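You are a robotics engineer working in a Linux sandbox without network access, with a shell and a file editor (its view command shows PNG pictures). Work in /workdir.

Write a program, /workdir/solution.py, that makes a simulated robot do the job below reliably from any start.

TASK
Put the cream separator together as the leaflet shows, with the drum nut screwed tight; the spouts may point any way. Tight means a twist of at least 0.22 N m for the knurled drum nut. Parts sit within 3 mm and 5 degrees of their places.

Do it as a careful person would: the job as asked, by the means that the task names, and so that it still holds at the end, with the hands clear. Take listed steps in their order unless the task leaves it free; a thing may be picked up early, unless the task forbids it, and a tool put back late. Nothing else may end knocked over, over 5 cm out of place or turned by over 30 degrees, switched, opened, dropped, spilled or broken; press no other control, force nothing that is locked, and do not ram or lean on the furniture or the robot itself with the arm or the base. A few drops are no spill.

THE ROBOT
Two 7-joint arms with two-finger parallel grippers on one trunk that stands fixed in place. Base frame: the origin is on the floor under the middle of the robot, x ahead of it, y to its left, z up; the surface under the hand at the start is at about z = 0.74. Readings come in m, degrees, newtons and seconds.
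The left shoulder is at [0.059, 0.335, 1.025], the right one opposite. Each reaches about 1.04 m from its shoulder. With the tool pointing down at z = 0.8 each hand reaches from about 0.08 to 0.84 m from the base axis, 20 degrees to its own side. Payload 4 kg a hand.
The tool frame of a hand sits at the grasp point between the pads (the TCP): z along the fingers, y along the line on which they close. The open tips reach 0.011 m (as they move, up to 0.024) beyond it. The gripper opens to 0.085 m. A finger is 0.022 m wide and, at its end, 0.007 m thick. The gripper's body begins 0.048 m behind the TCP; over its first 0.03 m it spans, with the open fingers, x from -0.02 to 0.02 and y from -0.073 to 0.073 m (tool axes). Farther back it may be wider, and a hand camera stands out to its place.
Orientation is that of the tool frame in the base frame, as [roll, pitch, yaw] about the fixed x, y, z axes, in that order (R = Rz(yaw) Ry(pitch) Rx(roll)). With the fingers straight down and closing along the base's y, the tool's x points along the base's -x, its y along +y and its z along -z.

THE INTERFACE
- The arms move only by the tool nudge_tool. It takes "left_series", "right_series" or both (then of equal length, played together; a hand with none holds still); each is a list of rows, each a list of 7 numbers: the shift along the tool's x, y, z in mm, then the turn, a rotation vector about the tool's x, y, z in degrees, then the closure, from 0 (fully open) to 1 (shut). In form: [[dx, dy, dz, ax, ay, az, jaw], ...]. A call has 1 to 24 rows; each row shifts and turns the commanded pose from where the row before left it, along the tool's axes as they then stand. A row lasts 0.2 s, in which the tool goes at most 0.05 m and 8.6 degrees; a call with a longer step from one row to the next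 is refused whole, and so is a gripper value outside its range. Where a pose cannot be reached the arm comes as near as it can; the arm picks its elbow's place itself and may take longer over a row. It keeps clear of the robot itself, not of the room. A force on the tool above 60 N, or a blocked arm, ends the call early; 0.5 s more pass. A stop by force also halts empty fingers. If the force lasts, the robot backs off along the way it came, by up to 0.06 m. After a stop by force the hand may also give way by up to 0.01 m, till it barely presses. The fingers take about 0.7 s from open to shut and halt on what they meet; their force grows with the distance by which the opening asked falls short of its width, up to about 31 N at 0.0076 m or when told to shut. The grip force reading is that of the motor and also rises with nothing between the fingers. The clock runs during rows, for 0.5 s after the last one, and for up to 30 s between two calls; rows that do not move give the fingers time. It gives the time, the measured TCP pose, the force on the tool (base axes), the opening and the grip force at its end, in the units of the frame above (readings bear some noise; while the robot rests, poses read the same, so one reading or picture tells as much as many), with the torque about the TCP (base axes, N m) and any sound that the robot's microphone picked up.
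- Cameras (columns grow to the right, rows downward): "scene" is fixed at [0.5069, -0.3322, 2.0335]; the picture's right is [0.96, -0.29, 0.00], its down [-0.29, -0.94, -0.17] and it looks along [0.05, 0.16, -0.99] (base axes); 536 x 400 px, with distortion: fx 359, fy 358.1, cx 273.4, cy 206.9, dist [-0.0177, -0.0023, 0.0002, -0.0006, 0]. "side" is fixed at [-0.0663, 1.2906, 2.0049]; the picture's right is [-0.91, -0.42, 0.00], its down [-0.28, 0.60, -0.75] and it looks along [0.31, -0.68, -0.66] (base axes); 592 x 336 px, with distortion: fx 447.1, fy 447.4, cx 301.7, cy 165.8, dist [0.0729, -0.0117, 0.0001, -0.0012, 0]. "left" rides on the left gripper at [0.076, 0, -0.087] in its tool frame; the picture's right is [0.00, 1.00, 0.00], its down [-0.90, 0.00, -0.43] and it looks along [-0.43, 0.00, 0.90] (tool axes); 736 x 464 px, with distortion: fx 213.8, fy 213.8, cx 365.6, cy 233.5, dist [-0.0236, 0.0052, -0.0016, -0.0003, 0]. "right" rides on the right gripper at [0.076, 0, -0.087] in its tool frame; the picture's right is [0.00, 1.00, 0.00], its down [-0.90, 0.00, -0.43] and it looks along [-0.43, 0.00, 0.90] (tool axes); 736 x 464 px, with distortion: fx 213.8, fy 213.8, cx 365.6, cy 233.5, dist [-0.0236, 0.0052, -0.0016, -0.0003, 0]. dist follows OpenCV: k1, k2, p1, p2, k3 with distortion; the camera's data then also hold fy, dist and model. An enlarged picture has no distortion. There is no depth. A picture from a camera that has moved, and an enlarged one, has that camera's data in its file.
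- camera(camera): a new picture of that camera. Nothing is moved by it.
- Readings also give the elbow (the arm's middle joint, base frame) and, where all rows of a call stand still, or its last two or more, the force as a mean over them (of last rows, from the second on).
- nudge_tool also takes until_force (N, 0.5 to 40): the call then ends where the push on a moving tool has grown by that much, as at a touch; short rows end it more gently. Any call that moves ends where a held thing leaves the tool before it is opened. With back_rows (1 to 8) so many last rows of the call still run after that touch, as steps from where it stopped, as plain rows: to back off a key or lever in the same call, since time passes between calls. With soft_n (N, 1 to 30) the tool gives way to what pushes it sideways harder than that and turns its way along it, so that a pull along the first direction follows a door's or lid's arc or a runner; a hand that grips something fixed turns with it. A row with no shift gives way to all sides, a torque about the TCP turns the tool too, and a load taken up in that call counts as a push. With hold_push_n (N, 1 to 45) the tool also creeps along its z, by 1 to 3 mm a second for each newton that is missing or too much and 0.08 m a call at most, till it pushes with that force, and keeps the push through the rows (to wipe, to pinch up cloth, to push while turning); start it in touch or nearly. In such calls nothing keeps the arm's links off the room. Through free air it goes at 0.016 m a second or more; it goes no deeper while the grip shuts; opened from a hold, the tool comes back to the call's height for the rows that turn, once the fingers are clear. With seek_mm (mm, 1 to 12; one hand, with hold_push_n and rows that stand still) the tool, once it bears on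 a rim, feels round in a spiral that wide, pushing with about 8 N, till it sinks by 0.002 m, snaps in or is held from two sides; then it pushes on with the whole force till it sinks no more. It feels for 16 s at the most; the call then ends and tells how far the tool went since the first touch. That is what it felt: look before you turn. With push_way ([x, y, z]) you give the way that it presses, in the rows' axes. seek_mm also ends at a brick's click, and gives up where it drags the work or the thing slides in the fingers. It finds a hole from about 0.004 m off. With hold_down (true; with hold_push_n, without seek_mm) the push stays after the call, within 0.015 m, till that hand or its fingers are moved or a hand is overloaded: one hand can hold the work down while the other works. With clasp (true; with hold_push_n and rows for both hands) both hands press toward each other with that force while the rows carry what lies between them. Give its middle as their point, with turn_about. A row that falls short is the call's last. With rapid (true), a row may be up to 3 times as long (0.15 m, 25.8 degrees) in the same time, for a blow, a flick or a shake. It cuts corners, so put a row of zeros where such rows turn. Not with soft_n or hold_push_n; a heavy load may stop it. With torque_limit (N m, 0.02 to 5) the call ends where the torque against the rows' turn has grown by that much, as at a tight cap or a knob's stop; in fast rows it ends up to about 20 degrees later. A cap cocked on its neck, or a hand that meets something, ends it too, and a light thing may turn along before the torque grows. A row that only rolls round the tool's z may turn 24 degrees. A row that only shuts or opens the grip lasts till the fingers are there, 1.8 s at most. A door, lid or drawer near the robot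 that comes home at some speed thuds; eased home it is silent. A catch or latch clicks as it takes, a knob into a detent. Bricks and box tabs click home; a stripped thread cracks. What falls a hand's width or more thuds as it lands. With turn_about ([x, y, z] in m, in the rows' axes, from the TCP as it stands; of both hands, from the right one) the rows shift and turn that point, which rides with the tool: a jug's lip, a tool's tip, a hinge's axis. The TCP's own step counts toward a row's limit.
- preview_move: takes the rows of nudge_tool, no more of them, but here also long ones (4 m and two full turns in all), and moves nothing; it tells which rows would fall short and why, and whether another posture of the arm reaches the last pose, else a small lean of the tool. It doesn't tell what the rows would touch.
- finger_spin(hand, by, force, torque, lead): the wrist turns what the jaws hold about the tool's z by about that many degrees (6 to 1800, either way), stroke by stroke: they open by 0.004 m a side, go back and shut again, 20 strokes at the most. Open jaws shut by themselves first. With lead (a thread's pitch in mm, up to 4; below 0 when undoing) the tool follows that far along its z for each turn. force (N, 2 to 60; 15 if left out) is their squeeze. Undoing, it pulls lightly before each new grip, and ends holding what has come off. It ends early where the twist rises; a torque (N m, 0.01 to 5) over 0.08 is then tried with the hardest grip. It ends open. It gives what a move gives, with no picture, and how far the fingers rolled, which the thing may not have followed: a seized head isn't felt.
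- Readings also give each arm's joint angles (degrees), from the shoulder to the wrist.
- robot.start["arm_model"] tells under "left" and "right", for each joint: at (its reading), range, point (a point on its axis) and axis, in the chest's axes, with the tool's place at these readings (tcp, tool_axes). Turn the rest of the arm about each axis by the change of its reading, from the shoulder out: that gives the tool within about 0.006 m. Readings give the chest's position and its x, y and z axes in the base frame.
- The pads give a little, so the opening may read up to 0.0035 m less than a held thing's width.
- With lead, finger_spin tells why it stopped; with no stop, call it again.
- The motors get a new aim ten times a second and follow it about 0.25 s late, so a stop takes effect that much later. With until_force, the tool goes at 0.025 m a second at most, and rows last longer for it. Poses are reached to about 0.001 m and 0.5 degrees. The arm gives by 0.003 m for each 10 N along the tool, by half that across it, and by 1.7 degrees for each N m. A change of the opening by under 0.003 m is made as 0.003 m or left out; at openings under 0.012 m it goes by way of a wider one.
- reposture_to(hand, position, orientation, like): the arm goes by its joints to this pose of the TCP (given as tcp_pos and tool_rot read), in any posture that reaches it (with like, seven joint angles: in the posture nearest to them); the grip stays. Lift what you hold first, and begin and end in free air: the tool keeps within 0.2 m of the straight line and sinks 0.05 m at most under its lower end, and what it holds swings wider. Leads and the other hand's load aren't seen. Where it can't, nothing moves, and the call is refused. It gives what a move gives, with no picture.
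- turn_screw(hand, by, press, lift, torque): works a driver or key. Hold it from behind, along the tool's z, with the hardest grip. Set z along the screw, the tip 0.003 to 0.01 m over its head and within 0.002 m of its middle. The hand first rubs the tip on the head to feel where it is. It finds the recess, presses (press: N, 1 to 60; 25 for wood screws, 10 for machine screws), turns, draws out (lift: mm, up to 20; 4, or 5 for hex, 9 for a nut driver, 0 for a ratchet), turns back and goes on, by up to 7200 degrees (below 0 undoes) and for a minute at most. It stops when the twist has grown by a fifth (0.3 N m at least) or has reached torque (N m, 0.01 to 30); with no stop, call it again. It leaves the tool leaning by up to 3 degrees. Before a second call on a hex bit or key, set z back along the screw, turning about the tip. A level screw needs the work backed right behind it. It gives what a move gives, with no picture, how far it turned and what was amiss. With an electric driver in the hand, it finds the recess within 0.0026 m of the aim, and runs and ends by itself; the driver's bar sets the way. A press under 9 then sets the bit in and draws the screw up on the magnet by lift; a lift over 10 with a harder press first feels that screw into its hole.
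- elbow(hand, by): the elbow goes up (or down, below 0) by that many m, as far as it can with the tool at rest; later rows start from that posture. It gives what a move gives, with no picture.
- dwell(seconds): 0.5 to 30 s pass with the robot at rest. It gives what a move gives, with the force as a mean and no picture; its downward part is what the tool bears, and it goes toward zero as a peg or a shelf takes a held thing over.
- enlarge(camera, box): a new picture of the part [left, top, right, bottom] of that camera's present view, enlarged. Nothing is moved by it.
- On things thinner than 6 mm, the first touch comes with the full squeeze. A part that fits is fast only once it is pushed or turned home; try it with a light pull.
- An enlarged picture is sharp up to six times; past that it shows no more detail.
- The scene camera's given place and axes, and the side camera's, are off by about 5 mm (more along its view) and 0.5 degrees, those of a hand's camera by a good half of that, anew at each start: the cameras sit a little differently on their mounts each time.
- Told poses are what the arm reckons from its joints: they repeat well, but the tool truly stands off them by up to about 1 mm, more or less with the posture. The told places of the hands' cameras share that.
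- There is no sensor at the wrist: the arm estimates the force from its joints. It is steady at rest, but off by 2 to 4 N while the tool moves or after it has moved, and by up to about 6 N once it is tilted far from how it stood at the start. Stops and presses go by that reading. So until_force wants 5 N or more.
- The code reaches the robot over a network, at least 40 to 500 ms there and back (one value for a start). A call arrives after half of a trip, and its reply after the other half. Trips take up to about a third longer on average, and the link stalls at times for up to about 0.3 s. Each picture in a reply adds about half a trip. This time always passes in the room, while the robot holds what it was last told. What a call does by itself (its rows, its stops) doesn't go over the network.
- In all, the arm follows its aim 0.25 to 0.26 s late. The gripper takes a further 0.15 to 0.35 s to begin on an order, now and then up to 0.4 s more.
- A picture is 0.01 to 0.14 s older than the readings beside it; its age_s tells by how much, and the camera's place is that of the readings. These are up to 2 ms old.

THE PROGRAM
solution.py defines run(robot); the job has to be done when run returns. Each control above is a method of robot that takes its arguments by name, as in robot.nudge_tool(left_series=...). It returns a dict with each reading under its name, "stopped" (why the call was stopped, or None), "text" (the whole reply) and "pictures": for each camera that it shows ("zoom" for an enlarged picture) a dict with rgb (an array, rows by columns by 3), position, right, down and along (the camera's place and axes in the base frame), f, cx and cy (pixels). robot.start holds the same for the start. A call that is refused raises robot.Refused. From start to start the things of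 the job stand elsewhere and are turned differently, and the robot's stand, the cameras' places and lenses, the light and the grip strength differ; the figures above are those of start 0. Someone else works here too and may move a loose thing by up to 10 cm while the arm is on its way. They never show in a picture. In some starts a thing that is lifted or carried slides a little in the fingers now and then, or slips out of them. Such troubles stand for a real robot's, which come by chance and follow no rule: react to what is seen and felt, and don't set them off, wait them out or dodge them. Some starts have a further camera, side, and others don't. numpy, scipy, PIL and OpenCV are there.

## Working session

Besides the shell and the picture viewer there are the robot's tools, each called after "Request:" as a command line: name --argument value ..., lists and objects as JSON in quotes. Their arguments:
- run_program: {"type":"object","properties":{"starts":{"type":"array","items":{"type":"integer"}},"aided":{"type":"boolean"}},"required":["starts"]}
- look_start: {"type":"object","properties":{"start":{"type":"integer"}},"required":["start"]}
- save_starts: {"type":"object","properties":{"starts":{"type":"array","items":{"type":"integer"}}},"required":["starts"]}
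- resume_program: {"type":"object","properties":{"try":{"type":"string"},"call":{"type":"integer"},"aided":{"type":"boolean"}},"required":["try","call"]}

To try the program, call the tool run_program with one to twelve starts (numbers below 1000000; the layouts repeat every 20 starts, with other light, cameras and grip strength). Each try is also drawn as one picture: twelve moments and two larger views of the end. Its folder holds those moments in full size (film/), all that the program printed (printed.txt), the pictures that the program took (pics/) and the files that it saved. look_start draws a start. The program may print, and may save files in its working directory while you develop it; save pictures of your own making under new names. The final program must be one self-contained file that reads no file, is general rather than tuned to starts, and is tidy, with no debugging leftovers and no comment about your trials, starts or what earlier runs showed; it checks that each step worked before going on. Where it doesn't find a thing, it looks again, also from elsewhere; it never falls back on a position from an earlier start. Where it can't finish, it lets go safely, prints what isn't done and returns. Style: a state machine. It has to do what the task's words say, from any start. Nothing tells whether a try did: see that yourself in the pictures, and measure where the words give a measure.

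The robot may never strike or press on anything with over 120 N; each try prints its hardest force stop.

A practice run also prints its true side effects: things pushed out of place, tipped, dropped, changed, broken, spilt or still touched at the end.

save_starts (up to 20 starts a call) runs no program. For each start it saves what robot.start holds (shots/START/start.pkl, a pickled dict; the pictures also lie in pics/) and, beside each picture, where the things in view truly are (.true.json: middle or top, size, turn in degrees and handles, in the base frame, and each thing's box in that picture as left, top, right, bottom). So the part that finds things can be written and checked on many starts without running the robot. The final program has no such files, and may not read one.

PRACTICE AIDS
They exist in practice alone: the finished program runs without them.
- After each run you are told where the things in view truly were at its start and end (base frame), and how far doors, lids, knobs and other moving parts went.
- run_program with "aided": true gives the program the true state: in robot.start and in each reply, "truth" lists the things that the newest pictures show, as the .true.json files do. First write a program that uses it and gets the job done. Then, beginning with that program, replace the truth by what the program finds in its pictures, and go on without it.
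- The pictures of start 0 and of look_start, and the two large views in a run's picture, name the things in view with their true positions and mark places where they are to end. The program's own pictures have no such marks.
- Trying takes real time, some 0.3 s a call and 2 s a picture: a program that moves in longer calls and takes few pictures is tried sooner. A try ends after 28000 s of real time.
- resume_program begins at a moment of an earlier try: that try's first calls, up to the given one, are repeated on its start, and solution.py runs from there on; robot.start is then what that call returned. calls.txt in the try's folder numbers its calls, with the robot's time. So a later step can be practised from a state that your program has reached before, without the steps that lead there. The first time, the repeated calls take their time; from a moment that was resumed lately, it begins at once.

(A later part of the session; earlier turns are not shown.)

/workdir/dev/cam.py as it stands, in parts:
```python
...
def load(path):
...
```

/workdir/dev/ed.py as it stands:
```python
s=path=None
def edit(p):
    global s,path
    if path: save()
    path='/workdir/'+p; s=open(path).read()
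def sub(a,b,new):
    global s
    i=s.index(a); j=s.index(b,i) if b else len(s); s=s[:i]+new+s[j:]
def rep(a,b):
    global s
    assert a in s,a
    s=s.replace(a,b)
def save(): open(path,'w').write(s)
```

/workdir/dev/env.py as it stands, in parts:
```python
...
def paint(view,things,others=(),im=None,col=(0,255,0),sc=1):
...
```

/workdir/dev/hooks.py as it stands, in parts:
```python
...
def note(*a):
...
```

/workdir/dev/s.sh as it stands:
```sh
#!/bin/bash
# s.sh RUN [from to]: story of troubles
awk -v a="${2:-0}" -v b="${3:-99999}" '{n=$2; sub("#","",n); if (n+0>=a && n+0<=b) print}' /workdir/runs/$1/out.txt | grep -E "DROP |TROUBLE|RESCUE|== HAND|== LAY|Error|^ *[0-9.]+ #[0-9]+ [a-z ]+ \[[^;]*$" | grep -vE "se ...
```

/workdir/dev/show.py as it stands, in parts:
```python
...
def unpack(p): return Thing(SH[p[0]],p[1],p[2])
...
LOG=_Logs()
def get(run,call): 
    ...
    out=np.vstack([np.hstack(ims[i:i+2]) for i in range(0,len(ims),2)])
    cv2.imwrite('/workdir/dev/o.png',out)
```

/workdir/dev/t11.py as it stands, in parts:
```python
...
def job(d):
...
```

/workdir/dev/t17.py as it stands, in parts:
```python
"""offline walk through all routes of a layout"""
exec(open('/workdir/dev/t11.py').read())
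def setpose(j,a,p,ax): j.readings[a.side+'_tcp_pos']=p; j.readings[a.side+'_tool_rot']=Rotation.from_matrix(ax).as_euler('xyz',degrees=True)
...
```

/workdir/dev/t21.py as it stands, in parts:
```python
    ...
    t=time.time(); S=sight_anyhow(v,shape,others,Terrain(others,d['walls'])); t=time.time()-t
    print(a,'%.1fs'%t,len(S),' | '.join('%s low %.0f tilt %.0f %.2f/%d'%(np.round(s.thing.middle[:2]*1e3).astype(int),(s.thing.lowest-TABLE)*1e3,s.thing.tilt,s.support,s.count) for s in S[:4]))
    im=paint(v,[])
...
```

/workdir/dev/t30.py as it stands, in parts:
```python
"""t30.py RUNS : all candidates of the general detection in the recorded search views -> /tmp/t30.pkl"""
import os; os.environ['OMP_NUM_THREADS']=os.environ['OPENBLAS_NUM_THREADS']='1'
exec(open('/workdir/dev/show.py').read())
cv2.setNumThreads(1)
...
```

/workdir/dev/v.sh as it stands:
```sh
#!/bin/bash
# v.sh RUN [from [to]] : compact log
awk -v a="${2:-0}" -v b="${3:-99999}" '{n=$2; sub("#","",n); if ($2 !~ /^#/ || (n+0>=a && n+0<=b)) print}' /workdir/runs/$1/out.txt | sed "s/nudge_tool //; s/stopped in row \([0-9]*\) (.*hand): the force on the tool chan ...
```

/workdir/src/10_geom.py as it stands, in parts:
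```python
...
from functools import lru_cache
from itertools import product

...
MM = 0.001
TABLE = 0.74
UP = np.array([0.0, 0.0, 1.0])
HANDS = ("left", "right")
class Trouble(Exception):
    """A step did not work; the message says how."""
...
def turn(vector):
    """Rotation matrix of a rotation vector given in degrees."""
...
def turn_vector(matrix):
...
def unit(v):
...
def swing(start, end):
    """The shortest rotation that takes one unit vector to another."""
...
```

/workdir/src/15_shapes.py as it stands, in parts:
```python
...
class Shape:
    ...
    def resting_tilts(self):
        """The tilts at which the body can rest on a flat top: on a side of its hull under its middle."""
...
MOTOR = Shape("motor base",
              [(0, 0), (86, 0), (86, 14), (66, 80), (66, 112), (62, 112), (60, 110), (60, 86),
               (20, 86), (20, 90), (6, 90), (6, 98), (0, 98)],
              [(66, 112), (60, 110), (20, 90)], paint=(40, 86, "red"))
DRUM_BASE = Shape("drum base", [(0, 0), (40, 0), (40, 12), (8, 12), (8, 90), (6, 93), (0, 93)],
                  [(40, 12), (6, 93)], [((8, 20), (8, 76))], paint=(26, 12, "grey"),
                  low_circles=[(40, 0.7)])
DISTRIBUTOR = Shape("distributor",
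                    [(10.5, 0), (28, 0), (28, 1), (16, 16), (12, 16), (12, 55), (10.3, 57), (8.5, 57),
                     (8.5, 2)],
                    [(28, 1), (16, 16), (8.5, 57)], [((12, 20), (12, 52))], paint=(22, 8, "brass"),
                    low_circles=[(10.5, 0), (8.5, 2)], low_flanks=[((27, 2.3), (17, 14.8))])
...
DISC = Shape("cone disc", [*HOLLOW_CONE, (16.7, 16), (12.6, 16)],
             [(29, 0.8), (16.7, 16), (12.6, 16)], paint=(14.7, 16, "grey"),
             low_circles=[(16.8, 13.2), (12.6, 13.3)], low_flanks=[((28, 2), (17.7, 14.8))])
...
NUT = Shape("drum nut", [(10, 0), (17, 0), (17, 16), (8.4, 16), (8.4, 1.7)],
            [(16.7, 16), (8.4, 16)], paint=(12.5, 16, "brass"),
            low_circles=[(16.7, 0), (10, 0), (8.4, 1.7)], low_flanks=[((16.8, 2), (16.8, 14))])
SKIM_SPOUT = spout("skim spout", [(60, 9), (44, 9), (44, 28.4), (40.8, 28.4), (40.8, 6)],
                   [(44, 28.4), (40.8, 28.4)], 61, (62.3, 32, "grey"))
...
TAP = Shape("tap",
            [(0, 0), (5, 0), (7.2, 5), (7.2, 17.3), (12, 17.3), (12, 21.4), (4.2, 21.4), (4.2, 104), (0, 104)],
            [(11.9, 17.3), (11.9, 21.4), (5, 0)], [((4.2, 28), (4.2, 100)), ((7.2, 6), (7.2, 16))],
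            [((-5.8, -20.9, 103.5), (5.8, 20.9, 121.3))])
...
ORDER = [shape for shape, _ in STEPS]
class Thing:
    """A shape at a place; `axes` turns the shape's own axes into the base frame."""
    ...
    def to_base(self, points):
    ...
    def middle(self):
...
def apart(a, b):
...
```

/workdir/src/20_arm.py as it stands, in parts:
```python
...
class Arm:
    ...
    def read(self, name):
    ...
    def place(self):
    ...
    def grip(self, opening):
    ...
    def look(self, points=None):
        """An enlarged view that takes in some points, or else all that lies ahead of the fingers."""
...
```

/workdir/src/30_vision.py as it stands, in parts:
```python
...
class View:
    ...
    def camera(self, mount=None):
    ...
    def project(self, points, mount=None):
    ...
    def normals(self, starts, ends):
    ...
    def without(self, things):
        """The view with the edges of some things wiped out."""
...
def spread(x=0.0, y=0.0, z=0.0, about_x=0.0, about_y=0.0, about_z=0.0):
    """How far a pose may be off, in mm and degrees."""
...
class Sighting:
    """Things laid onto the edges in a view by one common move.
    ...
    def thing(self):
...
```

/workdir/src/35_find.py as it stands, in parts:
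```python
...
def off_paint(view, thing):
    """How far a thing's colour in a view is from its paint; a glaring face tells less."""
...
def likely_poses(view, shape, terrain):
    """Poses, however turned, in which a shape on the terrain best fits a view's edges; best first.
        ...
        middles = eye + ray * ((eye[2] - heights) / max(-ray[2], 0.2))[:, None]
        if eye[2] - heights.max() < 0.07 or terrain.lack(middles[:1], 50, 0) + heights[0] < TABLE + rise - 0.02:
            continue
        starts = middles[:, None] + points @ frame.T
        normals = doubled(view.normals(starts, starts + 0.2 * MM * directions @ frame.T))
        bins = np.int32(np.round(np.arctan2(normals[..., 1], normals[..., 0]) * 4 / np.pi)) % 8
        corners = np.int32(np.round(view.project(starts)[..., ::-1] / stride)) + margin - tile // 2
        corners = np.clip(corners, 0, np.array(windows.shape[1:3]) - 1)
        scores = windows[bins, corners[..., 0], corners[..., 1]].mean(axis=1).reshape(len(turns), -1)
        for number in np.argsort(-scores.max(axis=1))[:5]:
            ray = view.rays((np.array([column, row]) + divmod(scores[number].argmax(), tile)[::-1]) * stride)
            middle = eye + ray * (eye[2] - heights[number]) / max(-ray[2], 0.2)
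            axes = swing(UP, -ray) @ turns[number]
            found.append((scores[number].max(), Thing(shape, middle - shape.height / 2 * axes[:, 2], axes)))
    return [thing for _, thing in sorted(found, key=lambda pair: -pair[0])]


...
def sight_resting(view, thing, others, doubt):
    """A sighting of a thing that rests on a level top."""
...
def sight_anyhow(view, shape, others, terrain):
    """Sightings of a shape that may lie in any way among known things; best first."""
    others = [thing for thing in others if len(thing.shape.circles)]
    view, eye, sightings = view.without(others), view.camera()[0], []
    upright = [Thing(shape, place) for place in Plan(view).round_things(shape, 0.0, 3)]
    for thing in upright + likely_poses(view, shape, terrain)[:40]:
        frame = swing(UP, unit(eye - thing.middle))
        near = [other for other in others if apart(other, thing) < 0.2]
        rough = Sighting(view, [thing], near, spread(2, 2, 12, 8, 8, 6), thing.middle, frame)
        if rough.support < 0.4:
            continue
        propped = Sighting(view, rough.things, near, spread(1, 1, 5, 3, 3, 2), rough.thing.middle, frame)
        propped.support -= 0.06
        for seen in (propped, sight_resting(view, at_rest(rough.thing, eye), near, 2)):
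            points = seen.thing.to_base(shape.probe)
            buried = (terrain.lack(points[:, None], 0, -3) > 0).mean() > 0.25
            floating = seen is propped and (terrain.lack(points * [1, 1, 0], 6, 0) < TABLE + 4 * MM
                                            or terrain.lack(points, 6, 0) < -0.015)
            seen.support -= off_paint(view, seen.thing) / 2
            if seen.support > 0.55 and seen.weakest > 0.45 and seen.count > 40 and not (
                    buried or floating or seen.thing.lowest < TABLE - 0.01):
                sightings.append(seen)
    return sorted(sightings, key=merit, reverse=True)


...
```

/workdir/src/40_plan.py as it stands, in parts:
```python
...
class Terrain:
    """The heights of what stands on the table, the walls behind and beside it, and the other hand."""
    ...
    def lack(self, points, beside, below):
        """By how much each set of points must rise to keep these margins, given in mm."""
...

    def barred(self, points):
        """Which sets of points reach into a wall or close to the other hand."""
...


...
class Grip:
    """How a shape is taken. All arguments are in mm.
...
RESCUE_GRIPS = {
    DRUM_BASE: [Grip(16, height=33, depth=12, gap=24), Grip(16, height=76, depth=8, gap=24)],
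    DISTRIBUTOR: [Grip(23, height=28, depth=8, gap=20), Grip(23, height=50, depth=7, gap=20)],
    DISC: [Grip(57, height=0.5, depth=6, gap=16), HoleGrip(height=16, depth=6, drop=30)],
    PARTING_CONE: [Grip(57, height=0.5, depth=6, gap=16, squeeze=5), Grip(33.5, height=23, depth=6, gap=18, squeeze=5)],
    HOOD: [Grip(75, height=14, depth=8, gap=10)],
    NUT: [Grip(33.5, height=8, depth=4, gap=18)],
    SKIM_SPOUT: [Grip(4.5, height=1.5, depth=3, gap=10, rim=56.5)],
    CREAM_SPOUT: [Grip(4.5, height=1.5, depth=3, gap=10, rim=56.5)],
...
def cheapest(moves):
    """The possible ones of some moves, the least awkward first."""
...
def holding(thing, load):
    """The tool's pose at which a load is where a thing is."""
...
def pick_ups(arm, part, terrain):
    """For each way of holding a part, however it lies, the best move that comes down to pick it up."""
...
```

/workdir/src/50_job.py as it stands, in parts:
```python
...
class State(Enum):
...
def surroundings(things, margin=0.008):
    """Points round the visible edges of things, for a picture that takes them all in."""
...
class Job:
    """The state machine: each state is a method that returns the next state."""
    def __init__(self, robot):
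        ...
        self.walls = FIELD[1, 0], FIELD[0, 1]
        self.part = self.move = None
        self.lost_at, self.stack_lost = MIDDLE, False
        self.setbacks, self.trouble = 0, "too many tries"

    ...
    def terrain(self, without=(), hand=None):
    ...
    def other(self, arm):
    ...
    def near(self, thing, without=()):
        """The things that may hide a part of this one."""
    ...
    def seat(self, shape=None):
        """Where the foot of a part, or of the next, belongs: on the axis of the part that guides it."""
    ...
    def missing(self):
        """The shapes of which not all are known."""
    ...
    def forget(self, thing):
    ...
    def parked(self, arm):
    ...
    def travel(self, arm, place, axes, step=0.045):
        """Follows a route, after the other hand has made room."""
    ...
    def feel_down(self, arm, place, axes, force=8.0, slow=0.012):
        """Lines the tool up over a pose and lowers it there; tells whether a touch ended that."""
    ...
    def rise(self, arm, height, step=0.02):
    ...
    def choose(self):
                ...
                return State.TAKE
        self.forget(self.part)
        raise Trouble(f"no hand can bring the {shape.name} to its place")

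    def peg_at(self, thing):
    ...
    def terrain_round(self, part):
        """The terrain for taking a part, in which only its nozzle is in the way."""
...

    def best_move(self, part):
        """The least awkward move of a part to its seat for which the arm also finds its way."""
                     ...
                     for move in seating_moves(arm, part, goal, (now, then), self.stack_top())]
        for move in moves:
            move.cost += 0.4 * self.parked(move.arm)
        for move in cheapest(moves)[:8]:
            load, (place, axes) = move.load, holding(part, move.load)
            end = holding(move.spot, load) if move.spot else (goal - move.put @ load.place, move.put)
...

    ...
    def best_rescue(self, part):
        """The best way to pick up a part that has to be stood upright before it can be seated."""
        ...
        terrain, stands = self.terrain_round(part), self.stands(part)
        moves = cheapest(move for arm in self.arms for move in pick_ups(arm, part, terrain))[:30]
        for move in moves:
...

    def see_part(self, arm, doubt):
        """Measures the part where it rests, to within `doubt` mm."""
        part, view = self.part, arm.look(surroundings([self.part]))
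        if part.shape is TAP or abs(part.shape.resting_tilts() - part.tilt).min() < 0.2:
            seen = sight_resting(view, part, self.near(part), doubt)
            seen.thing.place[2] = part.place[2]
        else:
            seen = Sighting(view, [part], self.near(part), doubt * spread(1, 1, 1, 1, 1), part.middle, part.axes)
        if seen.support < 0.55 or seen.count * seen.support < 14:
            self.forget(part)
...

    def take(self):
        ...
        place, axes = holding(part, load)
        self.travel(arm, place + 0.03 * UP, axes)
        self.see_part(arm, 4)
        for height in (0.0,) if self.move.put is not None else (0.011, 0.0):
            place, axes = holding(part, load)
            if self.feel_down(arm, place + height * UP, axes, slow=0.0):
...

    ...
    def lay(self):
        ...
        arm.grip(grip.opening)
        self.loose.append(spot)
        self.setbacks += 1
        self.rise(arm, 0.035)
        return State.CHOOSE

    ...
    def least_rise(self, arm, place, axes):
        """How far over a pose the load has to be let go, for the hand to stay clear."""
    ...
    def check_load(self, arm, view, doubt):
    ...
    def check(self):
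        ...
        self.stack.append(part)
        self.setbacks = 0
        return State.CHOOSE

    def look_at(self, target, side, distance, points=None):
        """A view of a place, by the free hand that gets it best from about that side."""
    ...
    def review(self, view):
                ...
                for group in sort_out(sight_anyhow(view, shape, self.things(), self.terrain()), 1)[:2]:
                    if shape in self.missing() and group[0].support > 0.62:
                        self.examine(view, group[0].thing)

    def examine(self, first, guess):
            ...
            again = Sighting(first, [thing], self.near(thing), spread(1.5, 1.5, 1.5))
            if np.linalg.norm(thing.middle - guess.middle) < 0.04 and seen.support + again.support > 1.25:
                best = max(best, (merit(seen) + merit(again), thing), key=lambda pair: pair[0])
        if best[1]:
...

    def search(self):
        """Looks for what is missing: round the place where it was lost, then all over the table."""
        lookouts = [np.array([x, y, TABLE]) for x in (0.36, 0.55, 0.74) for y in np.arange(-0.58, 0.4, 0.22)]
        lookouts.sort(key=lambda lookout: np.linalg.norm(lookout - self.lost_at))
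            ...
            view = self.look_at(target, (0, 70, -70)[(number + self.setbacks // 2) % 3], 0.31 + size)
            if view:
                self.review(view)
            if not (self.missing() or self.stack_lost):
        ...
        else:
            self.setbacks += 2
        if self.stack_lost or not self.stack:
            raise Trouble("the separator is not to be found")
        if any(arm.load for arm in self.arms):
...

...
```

```bash
cd /workdir; cat > dev/t31.py <<'EOF'
"""t31.py N SHAPES : share of random fallen poses for which a rescue is planned"""
import os; os.environ['OMP_NUM_THREADS']=os.environ['OPENBLAS_NUM_THREADS']='1'
exec(open('/workdir/dev/t11.py').read())
cv2.setNumThreads(1)
import multiprocessing as mp
RUNS=sorted(glob.glob('runs/033_*')+glob.glob('runs/034_*'))
def scene(name,seed):
    shape=globals()[name]; rnd=np.random.default_rng(seed)
    while True:
        run=RUNS[rnd.integers(len(RUNS))]; S=[s for n,s in LOG[run]['snaps'] if n=='CHOOSE']
        if S and len(S[0]['loose'])==19: break
    j=job(S[0]); k=ORDER.index(shape)+(rnd.integers(8) if shape is DISC else 0)
    while len(j.stack)<k:
        s=ORDER[len(j.stack)]; j.loose.remove([t for t in j.loose if t.shape is s][0]); j.stack.append(Thing(s,j.seat()))
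    old=[t for t in j.loose if t.shape is shape][0]; j.loose.remove(old); T=j.terrain()
    tilts=shape.resting_tilts(); tilt=tilts[seed%len(tilts)]
    while True:
        p=old.place+(j.stack[0].place-old.place)*rnd.uniform(0.3,0.75)+rnd.normal(size=3)*0.07
        t=Thing(shape,p,turn(rnd.uniform(0,360)*UP)@turn([0,tilt,0])@turn(rnd.uniform(0,360)*UP)); t.place[2]+=TABLE-t.lowest
        pts=t.to_base(shape.probe)
        if T.lack(pts,0,0)<0.001 and not T.barred(pts) and t.middle[0]>0.25: break
    j.loose.append(t); j.part=t; return j,t,run
def work(a):
    j,t,run=scene(*a); t0=time.time(); m=j.best_move(t) or j.best_rescue(t)
    n=0 if m else sum(np.isfinite(x.cost) for arm in j.arms for x in pick_ups(arm,t,j.terrain_round(t)))
    T=j.terrain([t]); pts=t.to_base(t.shape.probe); room=next((b for b in (2,4,8,12,16,24,32) if T.lack(pts,b,0)>0.003),99)
    return a,round(t.tilt),bool(m),n,np.round(t.middle[:2]*1e3).astype(int),room,time.time()-t0
if __file__.endswith('t31.py'):
    with mp.Pool(2) as P:
        for name in sys.argv[2:]:
            R_=P.map(work,[(name,s) for s in range(int(sys.argv[1]))],1)
            print(name,{t:'%d/%d'%(sum(r[2] for r in R_ if r[1]==t),sum(r[1]==t for r in R_)) for t in sorted({r[1] for r in R_})},'cpu %.0f/%.0f'%(np.mean([r[-1] for r in R_]),max(r[-1] for r in R_)))
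            print('   ',' | '.join('s%d t%d n%d %s room%d'%(r[0][1],r[1],r[3],r[4],r[5]) for r in R_ if not r[2]),flush=True)
EOF
time python3 dev/t31.py 24 DRUM_BASE DISTRIBUTOR DISC PARTING_CONE HOOD NUT
```

```text
DRUM_BASE {0: '8/8', 112: '7/8', 180: '0/8'} cpu 1/2
    s2 t180 n0 [ 495 -280] room99 | s5 t180 n0 [ 647 -230] room16 | s8 t180 n0 [ 387 -189] room16 | s11 t180 n0 [343 -94] room99 | s13 t112 n0 [419   9] room4 | s14 t180 n0 [ 393 -393] room32 | s17 t180 n0 [365 -99] room12 | s20 t180 n0 [452   9] room99 | s23 t180 n0 [ 418 -200] room24
DISTRIBUTOR {0: '8/8', 106: '7/8', 180: '0/8'} cpu 1/3
    s1 t180 n0 [487 -91] room12 | s4 t180 n0 [ 278 -166] room99 | s7 t180 n0 [ 508 -156] room24 | s9 t106 n0 [ 570 -145] room4 | s10 t180 n0 [ 338 -111] room99 | s13 t180 n0 [432 -27] room99 | s16 t180 n0 [ 473 -236] room16 | s19 t180 n0 [ 655 -168] room12 | s22 t180 n0 [ 263 -158] room32
DISC {0: '12/12', 180: '12/12'} cpu 1/2
    
PARTING_CONE {0: '8/8', 114: '8/8', 180: '8/8'} cpu 2/4
    
HOOD {0: '6/6', 90: '6/6', 120: '6/6', 180: '6/6'} cpu 2/3
    
NUT {0: '8/8', 90: '8/8', 180: '8/8'} cpu 1/2
    
real	1m38.004s
user	3m5.038s
sys	0m2.036s
```

```bash
cd /workdir; time python3 dev/t31.py 24 SKIM_SPOUT CREAM_SPOUT CHAMBER FLOAT BOWL
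```

```text
SKIM_SPOUT {0: '8/8', 90: '5/8', 180: '0/8'} cpu 2/6
    s0 t180 n2 [ 517 -363] room32 | s2 t90 n0 [ 503 -497] room99 | s3 t180 n4 [446 -61] room8 | s6 t180 n4 [ 425 -239] room99 | s9 t180 n4 [ 303 -206] room99 | s11 t90 n0 [ 402 -533] room4 | s12 t180 n4 [ 367 -350] room24 | s14 t90 n0 [ 398 -626] room99 | s15 t180 n2 [ 392 -449] room24 | s18 t180 n4 [ 475 -244] room12 | s21 t180 n4 [ 475 -150] room4
CREAM_SPOUT {0: '8/8', 90: '7/8', 180: '8/8'} cpu 2/6
    s17 t90 n0 [ 586 -287] room12
CHAMBER {0: '8/8', 90: '3/8', 180: '8/8'} cpu 3/7
    s2 t90 n0 [ 614 -655] room99 | s5 t90 n0 [ 644 -260] room24 | s11 t90 n0 [ 602 -435] room99 | s20 t90 n0 [ 705 -232] room32 | s23 t90 n0 [ 572 -618] room99
FLOAT {0: '8/8', 90: '7/8', 180: '8/8'} cpu 1/5
    s7 t90 n5 [ 414 -298] room24
BOWL {0: '8/8', 57: '6/8', 180: '0/8'} cpu 1/2
    s0 t180 n0 [ 846 -410] room99 | s3 t180 n0 [ 712 -433] room4 | s6 t180 n0 [ 482 -310] room99 | s9 t180 n0 [ 551 -266] room32 | s11 t57 n0 [ 758 -450] room99 | s12 t180 n0 [ 750 -508] room99 | s15 t180 n0 [ 524 -464] room4 | s18 t180 n0 [ 693 -324] room99 | s20 t57 n0 [ 806 -252] room99 | s21 t180 n0 [ 841 -325] room16
real	1m47.922s
user	3m24.222s
sys	0m0.846s
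```

```bash
cd /workdir; cat > /tmp/e.py <<'EOF'
exec(open('/workdir/dev/ed.py').read())
edit('src/40_plan.py')
rep('''    DRUM_BASE: [Grip(16, height=33, depth=12, gap=24), Grip(16, height=76, depth=8, gap=24)],
    DISTRIBUTOR: [Grip(23, height=28, depth=8, gap=20), Grip(23, height=50, depth=7, gap=20)],
''','''    DRUM_BASE: [Grip(16, height=33, depth=10, gap=12), Grip(16, height=55, depth=8, gap=12),
                Grip(16, height=76, depth=8, gap=24)],
    DISTRIBUTOR: [Grip(23, height=28, depth=8, gap=12), Grip(23, height=50, depth=7, gap=20)],
''')
rep('''    SKIM_SPOUT: [Grip(4.5, height=1.5, depth=3, gap=10, rim=56.5)],''','''    SKIM_SPOUT: [Grip(4.5, height=1.5, depth=3, gap=10, rim=56.5), Grip(4.5, height=29, depth=6, gap=8, rim=62.5)],''')
rep('''    NUT: [Grip(33.5, height=8, depth=4, gap=18)],''','''    NUT: [Grip(33.5, height=8, depth=4, gap=18), Grip(33.5, height=8, depth=4, gap=9)],''')
edit('src/50_job.py')
rep('''        self.part = self.move = None
''','''        self.part = self.move = None
        self.tried, self.dismissed = [], []
''')
rep('''        self.forget(self.part)
        raise Trouble(f"no hand can''','''        self.forget(self.part)
        self.dismissed.append(self.part)
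        raise Trouble(f"no hand can''')
rep('''        for move in moves:
            move.cost += 0.4 * self.parked(move.arm)
        for move in cheapest(moves)[:8]:
            load, (place''','''        for move in self.preferred(moves, part)[:8]:
            load, (place''')
rep('''    def best_move(self, part):''','''    def preferred(self, moves, part):
        """Moves in the order of their costs, to which a change of hands and a grip that has failed add."""
        moves = cheapest(moves)
        for move in moves:
            axes = holding(part, move.load)[1]
            move.cost += 0.4 * self.parked(move.arm) + 1.5 * sum(
                arm is move.arm and np.linalg.norm(turn_vector(axes.T @ failed)) < 12 for arm, failed in self.tried)
        return cheapest(moves)

    def best_move(self, part):''')
rep('''        moves = cheapest(move for arm in self.arms for move in pick_ups(arm, part, terrain))[:30]''','''        moves = self.preferred((move for arm in self.arms for move in pick_ups(arm, part, terrain)), part)[:30]''')
rep('''        self.travel(arm, place + 0.03 * UP, axes)
        self.see_part(arm, 4)
''','''        self.travel(arm, place + 0.03 * UP, axes)
        self.see_part(arm, 4)
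        self.tried.append((arm, axes))
''')
rep('''        self.loose.append(spot)
        self.setbacks += 1
''','''        self.loose.append(spot)
        self.setbacks, self.tried = self.setbacks + 1, []
''')
rep('''        self.setbacks = 0
        return State.CHOOSE''','''        self.setbacks, self.tried, self.dismissed = 0, [], []
        return State.CHOOSE''')
sub('''        if part.shape is TAP or abs(part.shape.resting''','''        if seen.support < 0.55 or seen.count * seen''','''        seen = sight_resting(view, part, self.near(part), doubt)
        seen.thing.place[2] = part.place[2]
        if part.shape is not TAP and part.tilt > 0.1 and seen.support < 0.85:
            seen = Sighting(view, [part], self.near(part), doubt * spread(1, 1, 1, 1, 1), part.middle, part.axes)
''')
rep('''            if np.linalg.norm(thing.middle - guess.middle) < 0.04 and seen.support + again.support > 1.25:
''','''            if seen.support + again.support > 1.25 and again.weakest > 0.4 and all(
                    np.linalg.norm(thing.place - other.place) > 0.01 for other in self.dismissed):
''')
sub('''        lookouts = [np.array([x, y, TABLE])''','''            if view:
                self.review''','''        far = 0.31 + max((shape.radius for shape in self.missing()), default=MOTOR.radius)
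        lookouts = [(np.array([x, y, TABLE]), far) for x in (0.3, 0.52, 0.74) for y in np.arange(-0.58, 0.4, 0.22)]
        lookouts += [(motor.to_base(MOTOR.height * UP), far - 0.12) for motor in self.stack[:1] * 3]
        lookouts.sort(key=lambda lookout: np.linalg.norm((lookout[0] - self.lost_at)[:2]))
        for number, (target, distance) in enumerate([(self.lost_at, far)] * 2 + lookouts):
            view = self.look_at(target, (0, 70, -70)[(number + self.setbacks // 2) % 3], distance)
''')
rep('''        else:
            self.setbacks += 2
''','''        else:
            self.setbacks, self.dismissed = self.setbacks + 2, []
''')
save()
EOF
python3 /tmp/e.py; python3 dev/t31.py 24 SKIM_SPOUT DRUM_BASE DISTRIBUTOR | cut -c1-300
cat > /tmp/n.py <<'EOF'
exec(open('/workdir/dev/show.py').read())
run='runs/034_start84'; L,v=get(run,496); d=[s for n,s in LOG[run]['snaps'] if s['calls']<=496][-1]; v.arm.wood=d['arms'][HANDS.index(L['side'])][1]
others=[unpack(p) for k in ('stack','loose','fixed') for p in d[k]]; T=Terrain(others,d['walls']); others=[t for t in others if len(t.shape.circles)]
w=v.without(others); eye=v.camera()[0]; im=paint(v,[],sc=2)
for k,t in enumerate(likely_poses(w,NUT,T)[:40]):
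    px=v.project(t.middle)
    if np.linalg.norm(px-[500,130])>50: continue
    frame=swing(UP,unit(eye-t.middle)); near=[o for o in others if apart(o,t)<0.2]
    r=Sighting(w,[t],near,spread(2,2,12,8,8,6),t.middle,frame); p=Sighting(w,r.things,near,spread(1,1,5,3,3,2),r.thing.middle,frame)
    print(k,px.round(),'low %.0f tilt %.0f'%((p.thing.lowest-TABLE)*1e3,p.thing.tilt),'%.2f %.2f w%.2f n%d'%(r.support,p.support,p.weakest,p.count),off_paint(v,p.thing))
    if k<3: paint(v,p.things,near,im,sc=2)
cv2.imwrite('dev/o.png',np.hstack([im[50:500,750:1250],cv2.resize(np.uint8(np.linalg.norm(w.field,axis=-1)*255),None,fx=2,fy=2)[50:500,750:1250,None].repeat(3,2)]))
EOF
python3 /tmp/n.py
```

```text
SKIM_SPOUT {0: '8/8', 90: '5/8', 180: '8/8'} cpu 1/5
    s2 t90 n0 [ 503 -497] room99 | s11 t90 n0 [ 402 -533] room4 | s14 t90 n0 [ 398 -626] room99
DRUM_BASE {0: '8/8', 112: '8/8', 180: '0/8'} cpu 1/2
    s2 t180 n0 [ 495 -280] room99 | s5 t180 n0 [ 647 -230] room16 | s8 t180 n0 [ 387 -189] room16 | s11 t180 n0 [343 -94] room99 | s14 t180 n0 [ 393 -393] room32 | s17 t180 n0 [365 -99] room12 | s20 t180 n0 [452   9] room99 | s23 t180 n0 [ 418 -200] room24
DISTRIBUTOR {0: '8/8', 106: '7/8', 180: '0/8'} cpu 1/3
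    s1 t180 n0 [487 -91] room12 | s4 t180 n0 [ 278 -166] room99 | s7 t180 n0 [ 508 -156] room24 | s9 t106 n0 [ 570 -145] room4 | s10 t180 n0 [ 338 -111] room99 | s13 t180 n0 [432 -27] room99 | s16 t180 n0 [ 473 -236] room16 | s19 t180 n0 [ 655 -168] room12 | s22 t180 n0 [ 263 -158] room32
```

View /workdir/dev/o.png

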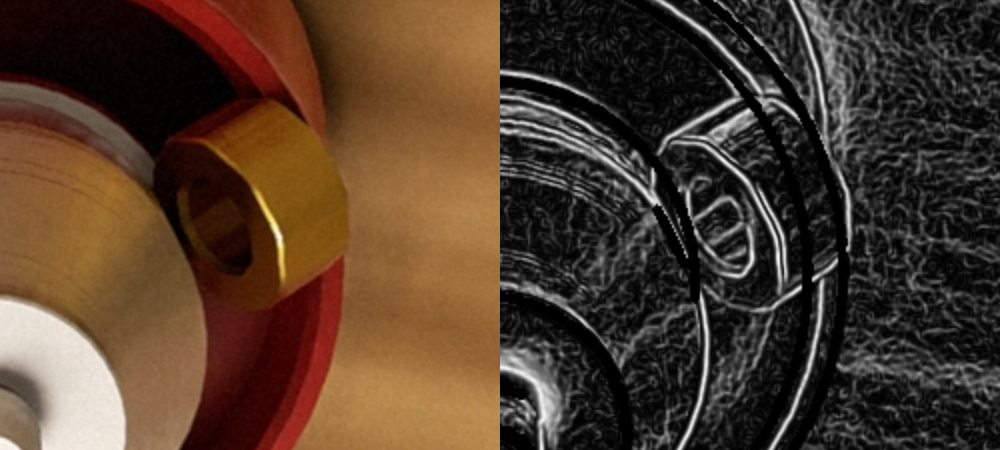

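```bash
cd /workdir; sed -i 's/likely_poses(w,NUT,T)\[:40\]/LP[:400]/; s/^w=v.without(others);/w=v.without(others); LP=likely_poses(w,NUT,T); print([tuple(v.project(t.middle).astype(int)\/\/20) for t in LP[:40]].__str__().replace("np.int64",""));/' /tmp/n.py; python3 /tmp/n.py | head -14
```

```text
[((11), (11)), ((11), (11)), ((11), (11)), ((13), (13)), ((11), (10)), ((13), (13)), ((23), (13)), ((13), (13)), ((11), (10)), ((13), (13)), ((23), (14)), ((11), (11)), ((11), (11)), ((23), (13)), ((11), (11)), ((13), (13)), ((22), (14)), ((12), (11)), ((21), (14)), ((11), (11)), ((11), (7)), ((22), (14)), ((23), (13)), ((11), (9)), ((24), (11)), ((11), (8)), ((11), (8)), ((6), (6)), ((11), (11)), ((13), (13)), ((11), (9)), ((22), (14)), ((11), (7)), ((11), (10)), ((11), (9)), ((11), (7)), ((11), (11)), ((23), (13)), ((14), (14)), ((15), (14))]
43 [479. 127.] low 35 tilt 88 0.00 0.00 w0.00 n0 0.0
48 [469. 117.] low 35 tilt 94 0.00 0.00 w0.00 n0 0.0
52 [479. 127.] low 73 tilt 93 0.43 0.30 w0.13 n11 0.0
61 [479. 127.] low 35 tilt 90 0.00 0.00 w0.00 n0 0.0
62 [498. 150.] low 0 tilt 92 0.00 0.00 w0.00 n0 0.0
63 [488. 127.] low 0 tilt 86 0.00 0.00 w0.00 n0 0.0
66 [488. 131.] low 0 tilt 90 0.00 0.00 w0.00 n0 0.0
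68 [526. 122.] low 57 tilt 84 0.33 0.44 w0.25 n19 0.0
70 [512. 103.] low -2 tilt 93 0.20 0.22 w0.30 n2 0.0
74 [526. 122.] low 36 tilt 100 0.43 0.45 w0.25 n30 0.0
78 [488. 127.] low 35 tilt 86 0.00 0.00 w0.00 n0 0.0
80 [521. 108.] low 36 tilt 79 0.55 0.61 w0.25 n39 0.0
82 [484. 131.] low 68 tilt 93 0.37 0.48 w0.17 n21 0.0
```

```bash
cd /workdir; cp src/35_find.py /tmp/35_before.py; cat > /tmp/e.py <<'EOF'
exec(open('/workdir/dev/ed.py').read())
edit('src/35_find.py')
rep('''        scores = windows[bins, corners[..., 0], corners[..., 1]].mean(axis=1).reshape(len(turns), -1)
''','''        # Edges of a rare direction count more, or every long straight edge would fit a side view.
        weights = 1 / (abs(normals @ normals.transpose(0, 2, 1) + 1) ** 4).sum(axis=-1, dtype=np.float32)
        scores = windows[bins, corners[..., 0], corners[..., 1]].reshape(*bins.shape, -1)
        scores = ((weights / weights.sum(axis=1, keepdims=True))[:, None] @ scores)[:, 0]
''')
rep('''    return [thing for _, thing in sorted(found, key=lambda pair: -pair[0])]
''','''    rays = np.zeros((0, 3))
    for _, thing in sorted(found, key=lambda pair: -pair[0]):
        ray = unit(thing.middle - eye)
        if (np.linalg.norm(rays - ray, axis=1) < 0.04).sum() < 4 and terrain.buries(thing) < 0.5:
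            rays = np.vstack([rays, ray])
            yield thing
''')
rep('likely_poses(view, shape, terrain)[:40]','list(islice(likely_poses(view, shape, terrain), 32))')
rep('''            buried = (terrain.lack(points[:, None], 0, -3) > 0).mean() > 0.25
''','')
rep('''                    buried or floating or''','''                    floating or terrain.buries(seen.thing) > 0.25 or''')
edit('src/10_geom.py')
rep('from itertools import product','from itertools import islice, product')
edit('src/40_plan.py')
rep('''    def barred(self, points):''','''    def buries(self, thing):
        """The share of a thing that is inside or under others."""
        return (self.lack(thing.to_base(thing.shape.probe)[:, None], 0, -3) > 0).mean()

    def barred(self, points):''')
save()
EOF
python3 /tmp/e.py; SC=0.55 python3 dev/t21.py 034_84:496:NUT 034_84:500:NUT 034_84:504:NUT 034_87:97:DISTRIBUTOR 034_87:101:DISTRIBUTOR 034_87:104:DISTRIBUTOR 034_87:106:DISTRIBUTOR 034_85:486:HOOD 034_85:488:HOOD 034_90:51:DRUM_BASE 034_93:373:HOOD 034_93:386:HOOD | cut -c1-170
```

```text
034_84:496:NUT 2.0s 0 
034_84:500:NUT 3.9s 1 [504 -45] low -2 tilt 66 0.58/48
034_84:504:NUT 4.0s 1 [ 783 -297] low 22 tilt 116 0.69/64
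034_87:97:DISTRIBUTOR 2.8s 3 [ 521 -162] low 85 tilt 37 0.78/99 | [ 521 -162] low 85 tilt 37 0.72/96 | [ 521 -162] low 85 tilt 37 0.67/97
034_87:101:DISTRIBUTOR 3.3s 2 [ 520 -162] low 86 tilt 37 0.60/92 | [ 520 -162] low 87 tilt 37 0.58/90
034_87:104:DISTRIBUTOR 4.2s 0 
034_87:106:DISTRIBUTOR 3.5s 0 
034_85:486:HOOD 4.9s 0 
034_85:488:HOOD 3.5s 0 
034_90:51:DRUM_BASE 3.8s 5 [ 617 -189] low 89 tilt 32 0.82/91 | [ 617 -189] low 89 tilt 32 0.81/90 | [ 595 -152] low 39 tilt 148 0.74/84 | [ 595 -152] low 39 tilt 148 0.7
034_93:373:HOOD 4.0s 2 [ 422 -243] low -0 tilt 120 0.64/131 | [ 422 -243] low -0 tilt 120 0.64/130
034_93:386:HOOD 1.9s 1 [ 422 -242] low -0 tilt 120 0.76/173
```

```bash
cd /workdir; sed -i 's/group\[0\].support > 0.62:/group[0].support > 0.57:/' src/50_job.py; (P=1 N=6 nohup python3 dev/t30.py runs/034_start8* runs/034_start9* runs/033_start7* runs/033_start8* > /tmp/t30.out 2>&1 &); python3 dev/build.py resume=runs/034_start85:256 "stop=len(j.stack)>10"
```

```text
resume in CHOOSE 10
2293 lines
```

Request:
resume_program --try "034_start85" --call 256

```text
start 85: the program ran to its end; ended at 867 s after 123 calls; force stops 0; side effects: none; picture: runs/036_start85/film.png
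truly, at the start (base frame, m): separator motor base middle [0.65, -0.274, 0.796], turned 88.0 degrees; drum base middle [0.323, -0.083, 0.787], turned -68.0 degrees; brass distributor middle [0.417, -0.194, 0.768], turned 69.0 degrees; cone disc middle [0.301, 0.254, 0.771], turned -98.0 degrees; cone disc middle [0.289, 0.167, 0.771], turned -98.0 degrees; cone disc middle [0.277, 0.079, 0.771], turned -98.0 degrees; cone disc middle [0.388, 0.241, 0.771], turned -98.0 degrees; cone disc middle [0.376, 0.154, 0.771], turned -98.0 degrees; cone disc middle [0.364, 0.067, 0.771], turned -98.0 degrees; cone disc middle [0.476, 0.229, 0.771], turned -98.0 degrees; cone disc middle [0.463, 0.142, 0.771], turned -98.0 degrees; blue parting cone middle [0.451, 0.055, 0.776], turned -98.0 degrees; drum hood middle [0.402, -0.321, 0.774], turned 116.0 degrees; white skim spout middle [0.281, -0.646, 0.756], turned 13.0 degrees; yellow cream spout middle [0.499, -0.472, 0.756], turned 87.0 degrees; float chamber middle [0.516, -0.649, 0.774], turned 16.0 degrees
truly, at the end (base frame, m): separator motor base middle [0.65, -0.274, 0.796], turned 88.0 degrees; drum base middle [0.65, -0.274, 0.876], turned -92.0 degrees; brass distributor middle [0.65, -0.275, 0.869], turned -117.0 degrees; cone disc middle [0.65, -0.275, 0.879], turned -60.0 degrees; cone disc middle [0.65, -0.275, 0.871], turned -142.0 degrees; cone disc middle [0.651, -0.275, 0.864], turned -109.0 degrees; cone disc middle [0.65, -0.275, 0.875], turned -106.0 degrees; cone disc middle [0.651, -0.275, 0.86], turned -111.0 degrees; cone disc middle [0.65, -0.276, 0.852], turned -105.0 degrees; cone disc middle [0.65, -0.275, 0.868], turned -115.0 degrees; cone disc middle [0.65, -0.275, 0.856], turned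 -130.0 degrees; blue parting cone middle [0.451, 0.055, 0.776], turned -98.0 degrees; drum hood middle [0.402, -0.321, 0.774], turned 116.0 degrees; white skim spout middle [0.281, -0.646, 0.756], turned 13.0 degrees; yellow cream spout middle [0.499, -0.472, 0.756], turned 87.0 degrees; float chamber middle [0.516, -0.649, 0.774], turned 16.0 degrees
stack 11 ['#276 the cone disc is not where it was', '#331 the cone disc is not to be found']
```

```bash
cd /workdir; bash dev/v.sh 036_start85 256 280 | sed 's/ j=\[[^]]*\]//' | cut -c1-170; bash dev/s.sh 036_start85; SC=0.6 python3 dev/show2.py 036_85:269 036_85:276
```

```text
 518.0 #256 == CHOOSE 10 
 518.0 #256 == TAKE 10 cone disc at [346.05 -76.6 740.44] tilt 0 left cost 1.77 lean 0 take -55 w9 h16 RESCUE
 523.4 #257 . r n=16 p=[330.6 -500.6 1128.8] f=[-0.5 0.9 -0.5] w=67.5 
 529.8 #258 . l n=22 p=[345.7 -74.8 805.1] f=[1.1 0.5 0.6] w=0.0 
 529.8 #259 see cone disc 1 sup 0.99 n 86 [-0.48 -0.02 -0.35 0. 0. 0.]
 532.4 #260 . l n=3 U8 p=[346.7 -76.9 784.7] f=[2. 1.8 0.8] w=0.0 
 532.4 #261 see cone disc 1 sup 0.92 n 60 [-0.07 -0.13 -0.33 0. 0. 0.]
 533.9 #262 . l n=3 U8 p=[346.2 -77.5 776.6] f=[2. 1.4 4.1] w=0.0 
 533.9 #263 see cone disc 1 sup 0.95 n 54 [0.81 -0.62 -0.73 0. 0. 0.]
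 534.9 #264 . l n=1 p=[346. -77. 773.1] f=[0.6 1.7 5.2] w=0.0 
 536.2 #265 . l n=1 p=[346.3 -77.3 774.2] f=[1.1 0.9 4.2] w=10.7 
 536.2 #265 == LIFT 10 
 537.5 #266 . l n=4 p=[346.1 -76.7 783.5] f=[1.3 0.8 -0.7] w=10.7 
 537.5 #266 == SET_DOWN 10 
 537.5 #267 see cone disc 1 sup 0.83 n 39 [-0.5 0.77 2.18 -1.07 0.1 0.03]
 537.5 #267 == LAY 10 left cost 0.3 spot [463.49 141.32 763.] tool z [0. 0.02 -1.]
 542.3 #268 . l n=17 p=[463.9 141.5 868.3] f=[1.4 0.4 1.] w=10.7 
 542.3 #269 see cone disc 1 sup 0.83 n 40 [-0.06 0.04 0.2 -0.11 -0.08 0.]
 542.3 #269 see peg 1 sup 0.59 n 16 [-0.5 -0.66 -0.02 0. 0. 0.]
 546.9 #270 . l n=11 U8 p=[464. 140.7 805.8] f=[2.2 0.4 1.9] w=10.7 
 548.3 #271 . l n=1 p=[463.8 140.9 805.9] f=[0.5 0.9 3.9] w=0.0 
 549.3 #272 . l n=2 p=[463.6 140.8 840.8] f=[1.1 -0.5 -1.1] w=0.0 
 549.3 #272 == CHOOSE 10 
 549.3 #272 == TAKE 10 cone disc at [462.99 140.66 763.] tilt 0 right cost 0.96 lean 0 take 30 w57 h0 put 20
 553.5 #273 . l n=17 p=[330.1 500.2 1129.7] f=[-0.2 0.9 -0.8] w=0.0 
 559.2 #274 . r n=24 p=[451.5 113.5 820.7] f=[-0.7 -0.3 0.] w=73.5 
 560.8 #275 . r n=1 p=[463.8 139.4 820.2] f=[-0.4 -0.5 0.3] w=73.5 
 560.8 #276 see cone disc 1 sup 0.20 n 25 [-0.39 -0.69 -0.01 0. 0. 0.]
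 560.8 #276 == RECOVER 10 
 560.8 #276 TROUBLE 3 the cone disc is not where it was
 561.8 #277 . r n=1 p=[463.8 139.3 820.1] f=[-0.6 -0.5 0.2] w=73.5 
 563.1 #278 . r n=4 p=[464.2 138.9 850.] f=[-0.7 -0.4 -1.5] w=73.5 
 563.1 #278 == SEARCH 10 
 565.9 #279 . r n=10 p=[437.2 70.2 1023.6] f=[0.2 0.3 0.] w=73.5 
#256 == TAKE 10 cone disc at [346 -76 740] tilt 0 left cost 1 lean 0 take -55 w9 h16 RESCUE
#267 == LAY 10 left cost 0 spot [463 141 763. ] 
#276 TROUBLE 3 the cone disc is not where it was
#331 TROUBLE 6 the cone disc is not to be found
#348 cone disc [519 142 746] t12
#348 == TAKE 10 cone disc at [518 142 745] tilt 12 right cost 1 lean 3 take -10 w57 h0 RESCUE
#359 == LAY 10 right cost 0 spot [475 228 763. ] 
```

```bash
cd /workdir; SC=0.6 python3 dev/show2.py 036_85:263r 036_85:267r 036_85:269 036_85:276r 036_85:280r 036_85:348r; grep -n "#28[0-9]\|#34[0-9]" runs/036_start85/out.txt | grep -v " \. " | head -5; python3 - <<'EOF'
import pickle
print([v['call'] for v in pickle.load(open('/workdir/runs/036_start85/log.pkl','rb'))['views']])
EOF
```

```text
80: 812.3 #348 missing [] cpu 18.4
81: 812.3 #348 cone disc [519 142 746] t12
82: 812.3 #348 == CHOOSE 10 
83: 812.3 #348 == TAKE 10 cone disc at [518.69 142.46 745.82] tilt 12 right cost 1.11 lean 3 take -10 w57 h0 RESCUE
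[259, 261, 263, 267, 269, 276, 280, 283, 285, 287, 290, 292, 294, 297, 300, 303, 306, 309, 312, 314, 317, 319, 321, 324, 326, 328, 331, 335, 337, 340, 344, 346, 348, 352, 354, 356, 359, 361, 366, 368, 373, 375, 379]
```

View /workdir/dev/o.png

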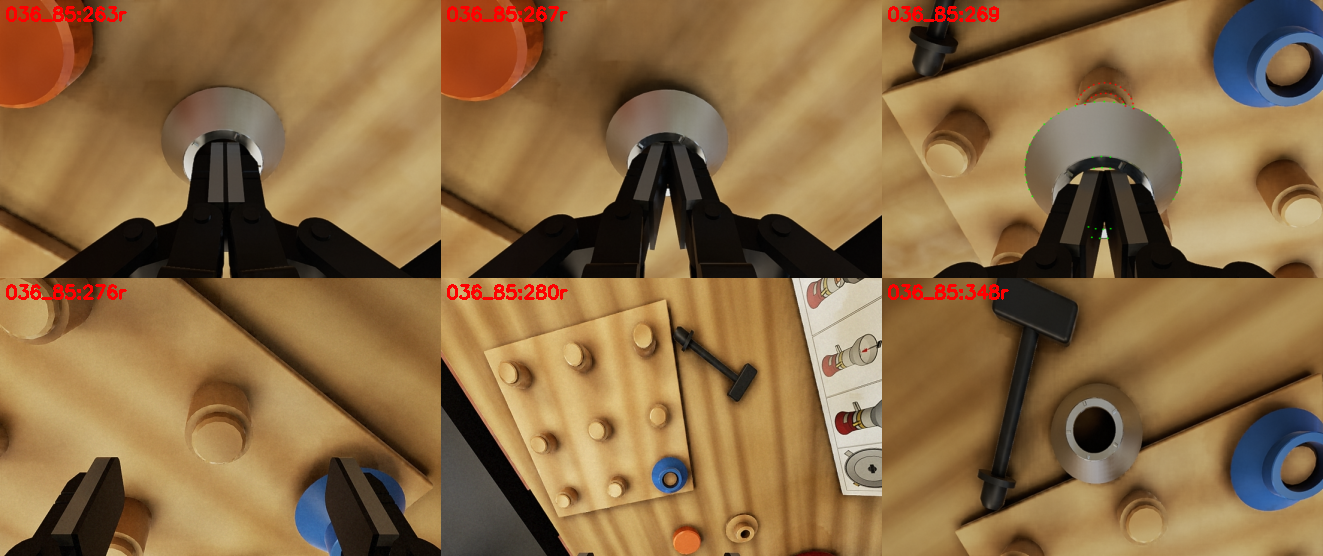

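```bash
cd /workdir; bash dev/v.sh 036_start85 331 348 | grep " \. l" | sed 's/ j=\[[^]]*\]//' | cut -c1-170; cat > dev/x_shed.py <<'EOF'
_lay=Job.lay
def _x(self):
    arm,spot=self.move.arm,self.move.spot
    place,axes=holding(spot,arm.load); self.travel(arm,place+0.07*UP,axes,step=0.03)
    self.check_load(arm,arm.look(surroundings([arm.held,spot])),1)
    place,axes=holding(spot,arm.load); self.feel_down(arm,place+(self.least_rise(arm,place,axes)+2*MM)*UP,axes)
    def see():
        s=Sighting(arm.look(surroundings([arm.held,spot])),[arm.held],[],spread(1.5,1.5,4,4,4)); return s.thing.place[2]<spot.place[2]+0.002
    arm.grip(0); done=see()
    for w in (0.015,0.03,0.045,0.06,0.085):
        if done: break
        note("---- open",w); arm.grip(w); note(arm.read("grasp_force")); see(); arm.grip(0); done=see()
    arm.load=None; self.rise(arm,0.035); Sighting(arm.look(surroundings([spot],0.03)),[spot],[],spread(1.5,1.5,4,4,4))
    return State.END
Job.lay=_x
EOF
python3 dev/build.py resume=runs/034_start85:256 extra=dev/x_shed.py
```

```text
 796.4 #343 . l n=10 p=[445. 301.5 992.6] f=[0.8 0. -0.2] w=0.0 
 803.0 #345 . l n=17 p=[632. -9.5 962.4] f=[-0.2 1.8 -0.6] w=0.0 ['heard: thud']
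 812.3 #347 . l n=16 p=[454.1 179.9 882.9] f=[0.4 -0.2 0.7] w=0.0 
resume in CHOOSE 10
2307 lines
```

Request:
resume_program --try "034_start85" --call 256

```text
start 85: the program ran to its end; ended at 551 s after 21 calls; force stops 0; side effects: none; picture: runs/037_start85/film.png
truly, at the start (base frame, m): separator motor base middle [0.65, -0.274, 0.796], turned 88.0 degrees; drum base middle [0.323, -0.083, 0.787], turned -68.0 degrees; brass distributor middle [0.417, -0.194, 0.768], turned 69.0 degrees; cone disc middle [0.301, 0.254, 0.771], turned -98.0 degrees; cone disc middle [0.289, 0.167, 0.771], turned -98.0 degrees; cone disc middle [0.277, 0.079, 0.771], turned -98.0 degrees; cone disc middle [0.388, 0.241, 0.771], turned -98.0 degrees; cone disc middle [0.376, 0.154, 0.771], turned -98.0 degrees; cone disc middle [0.364, 0.067, 0.771], turned -98.0 degrees; cone disc middle [0.476, 0.229, 0.771], turned -98.0 degrees; cone disc middle [0.463, 0.142, 0.771], turned -98.0 degrees; blue parting cone middle [0.451, 0.055, 0.776], turned -98.0 degrees; drum hood middle [0.402, -0.321, 0.774], turned 116.0 degrees; white skim spout middle [0.281, -0.646, 0.756], turned 13.0 degrees; yellow cream spout middle [0.499, -0.472, 0.756], turned 87.0 degrees; float chamber middle [0.516, -0.649, 0.774], turned 16.0 degrees
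truly, at the end (base frame, m): separator motor base middle [0.65, -0.274, 0.796], turned 88.0 degrees; drum base middle [0.65, -0.274, 0.876], turned -92.0 degrees; brass distributor middle [0.65, -0.275, 0.869], turned -117.0 degrees; cone disc middle [0.464, 0.141, 0.771], turned -116.0 degrees; cone disc middle [0.65, -0.275, 0.872], turned -142.0 degrees; cone disc middle [0.651, -0.275, 0.864], turned -109.0 degrees; cone disc middle [0.65, -0.275, 0.875], turned -106.0 degrees; cone disc middle [0.651, -0.275, 0.86], turned -111.0 degrees; cone disc middle [0.65, -0.276, 0.852], turned -105.0 degrees; cone disc middle [0.65, -0.275, 0.868], turned -115.0 degrees; cone disc middle [0.65, -0.275, 0.856], turned -130.0 degrees; blue parting cone middle [0.451, 0.055, 0.776], turned -98.0 degrees; drum hood middle [0.402, -0.321, 0.774], turned 116.0 degrees; white skim spout middle [0.281, -0.646, 0.756], turned 13.0 degrees; yellow cream spout middle [0.499, -0.472, 0.756], turned 87.0 degrees; float chamber middle [0.516, -0.649, 0.774], turned 16.0 degrees
stack 10
```

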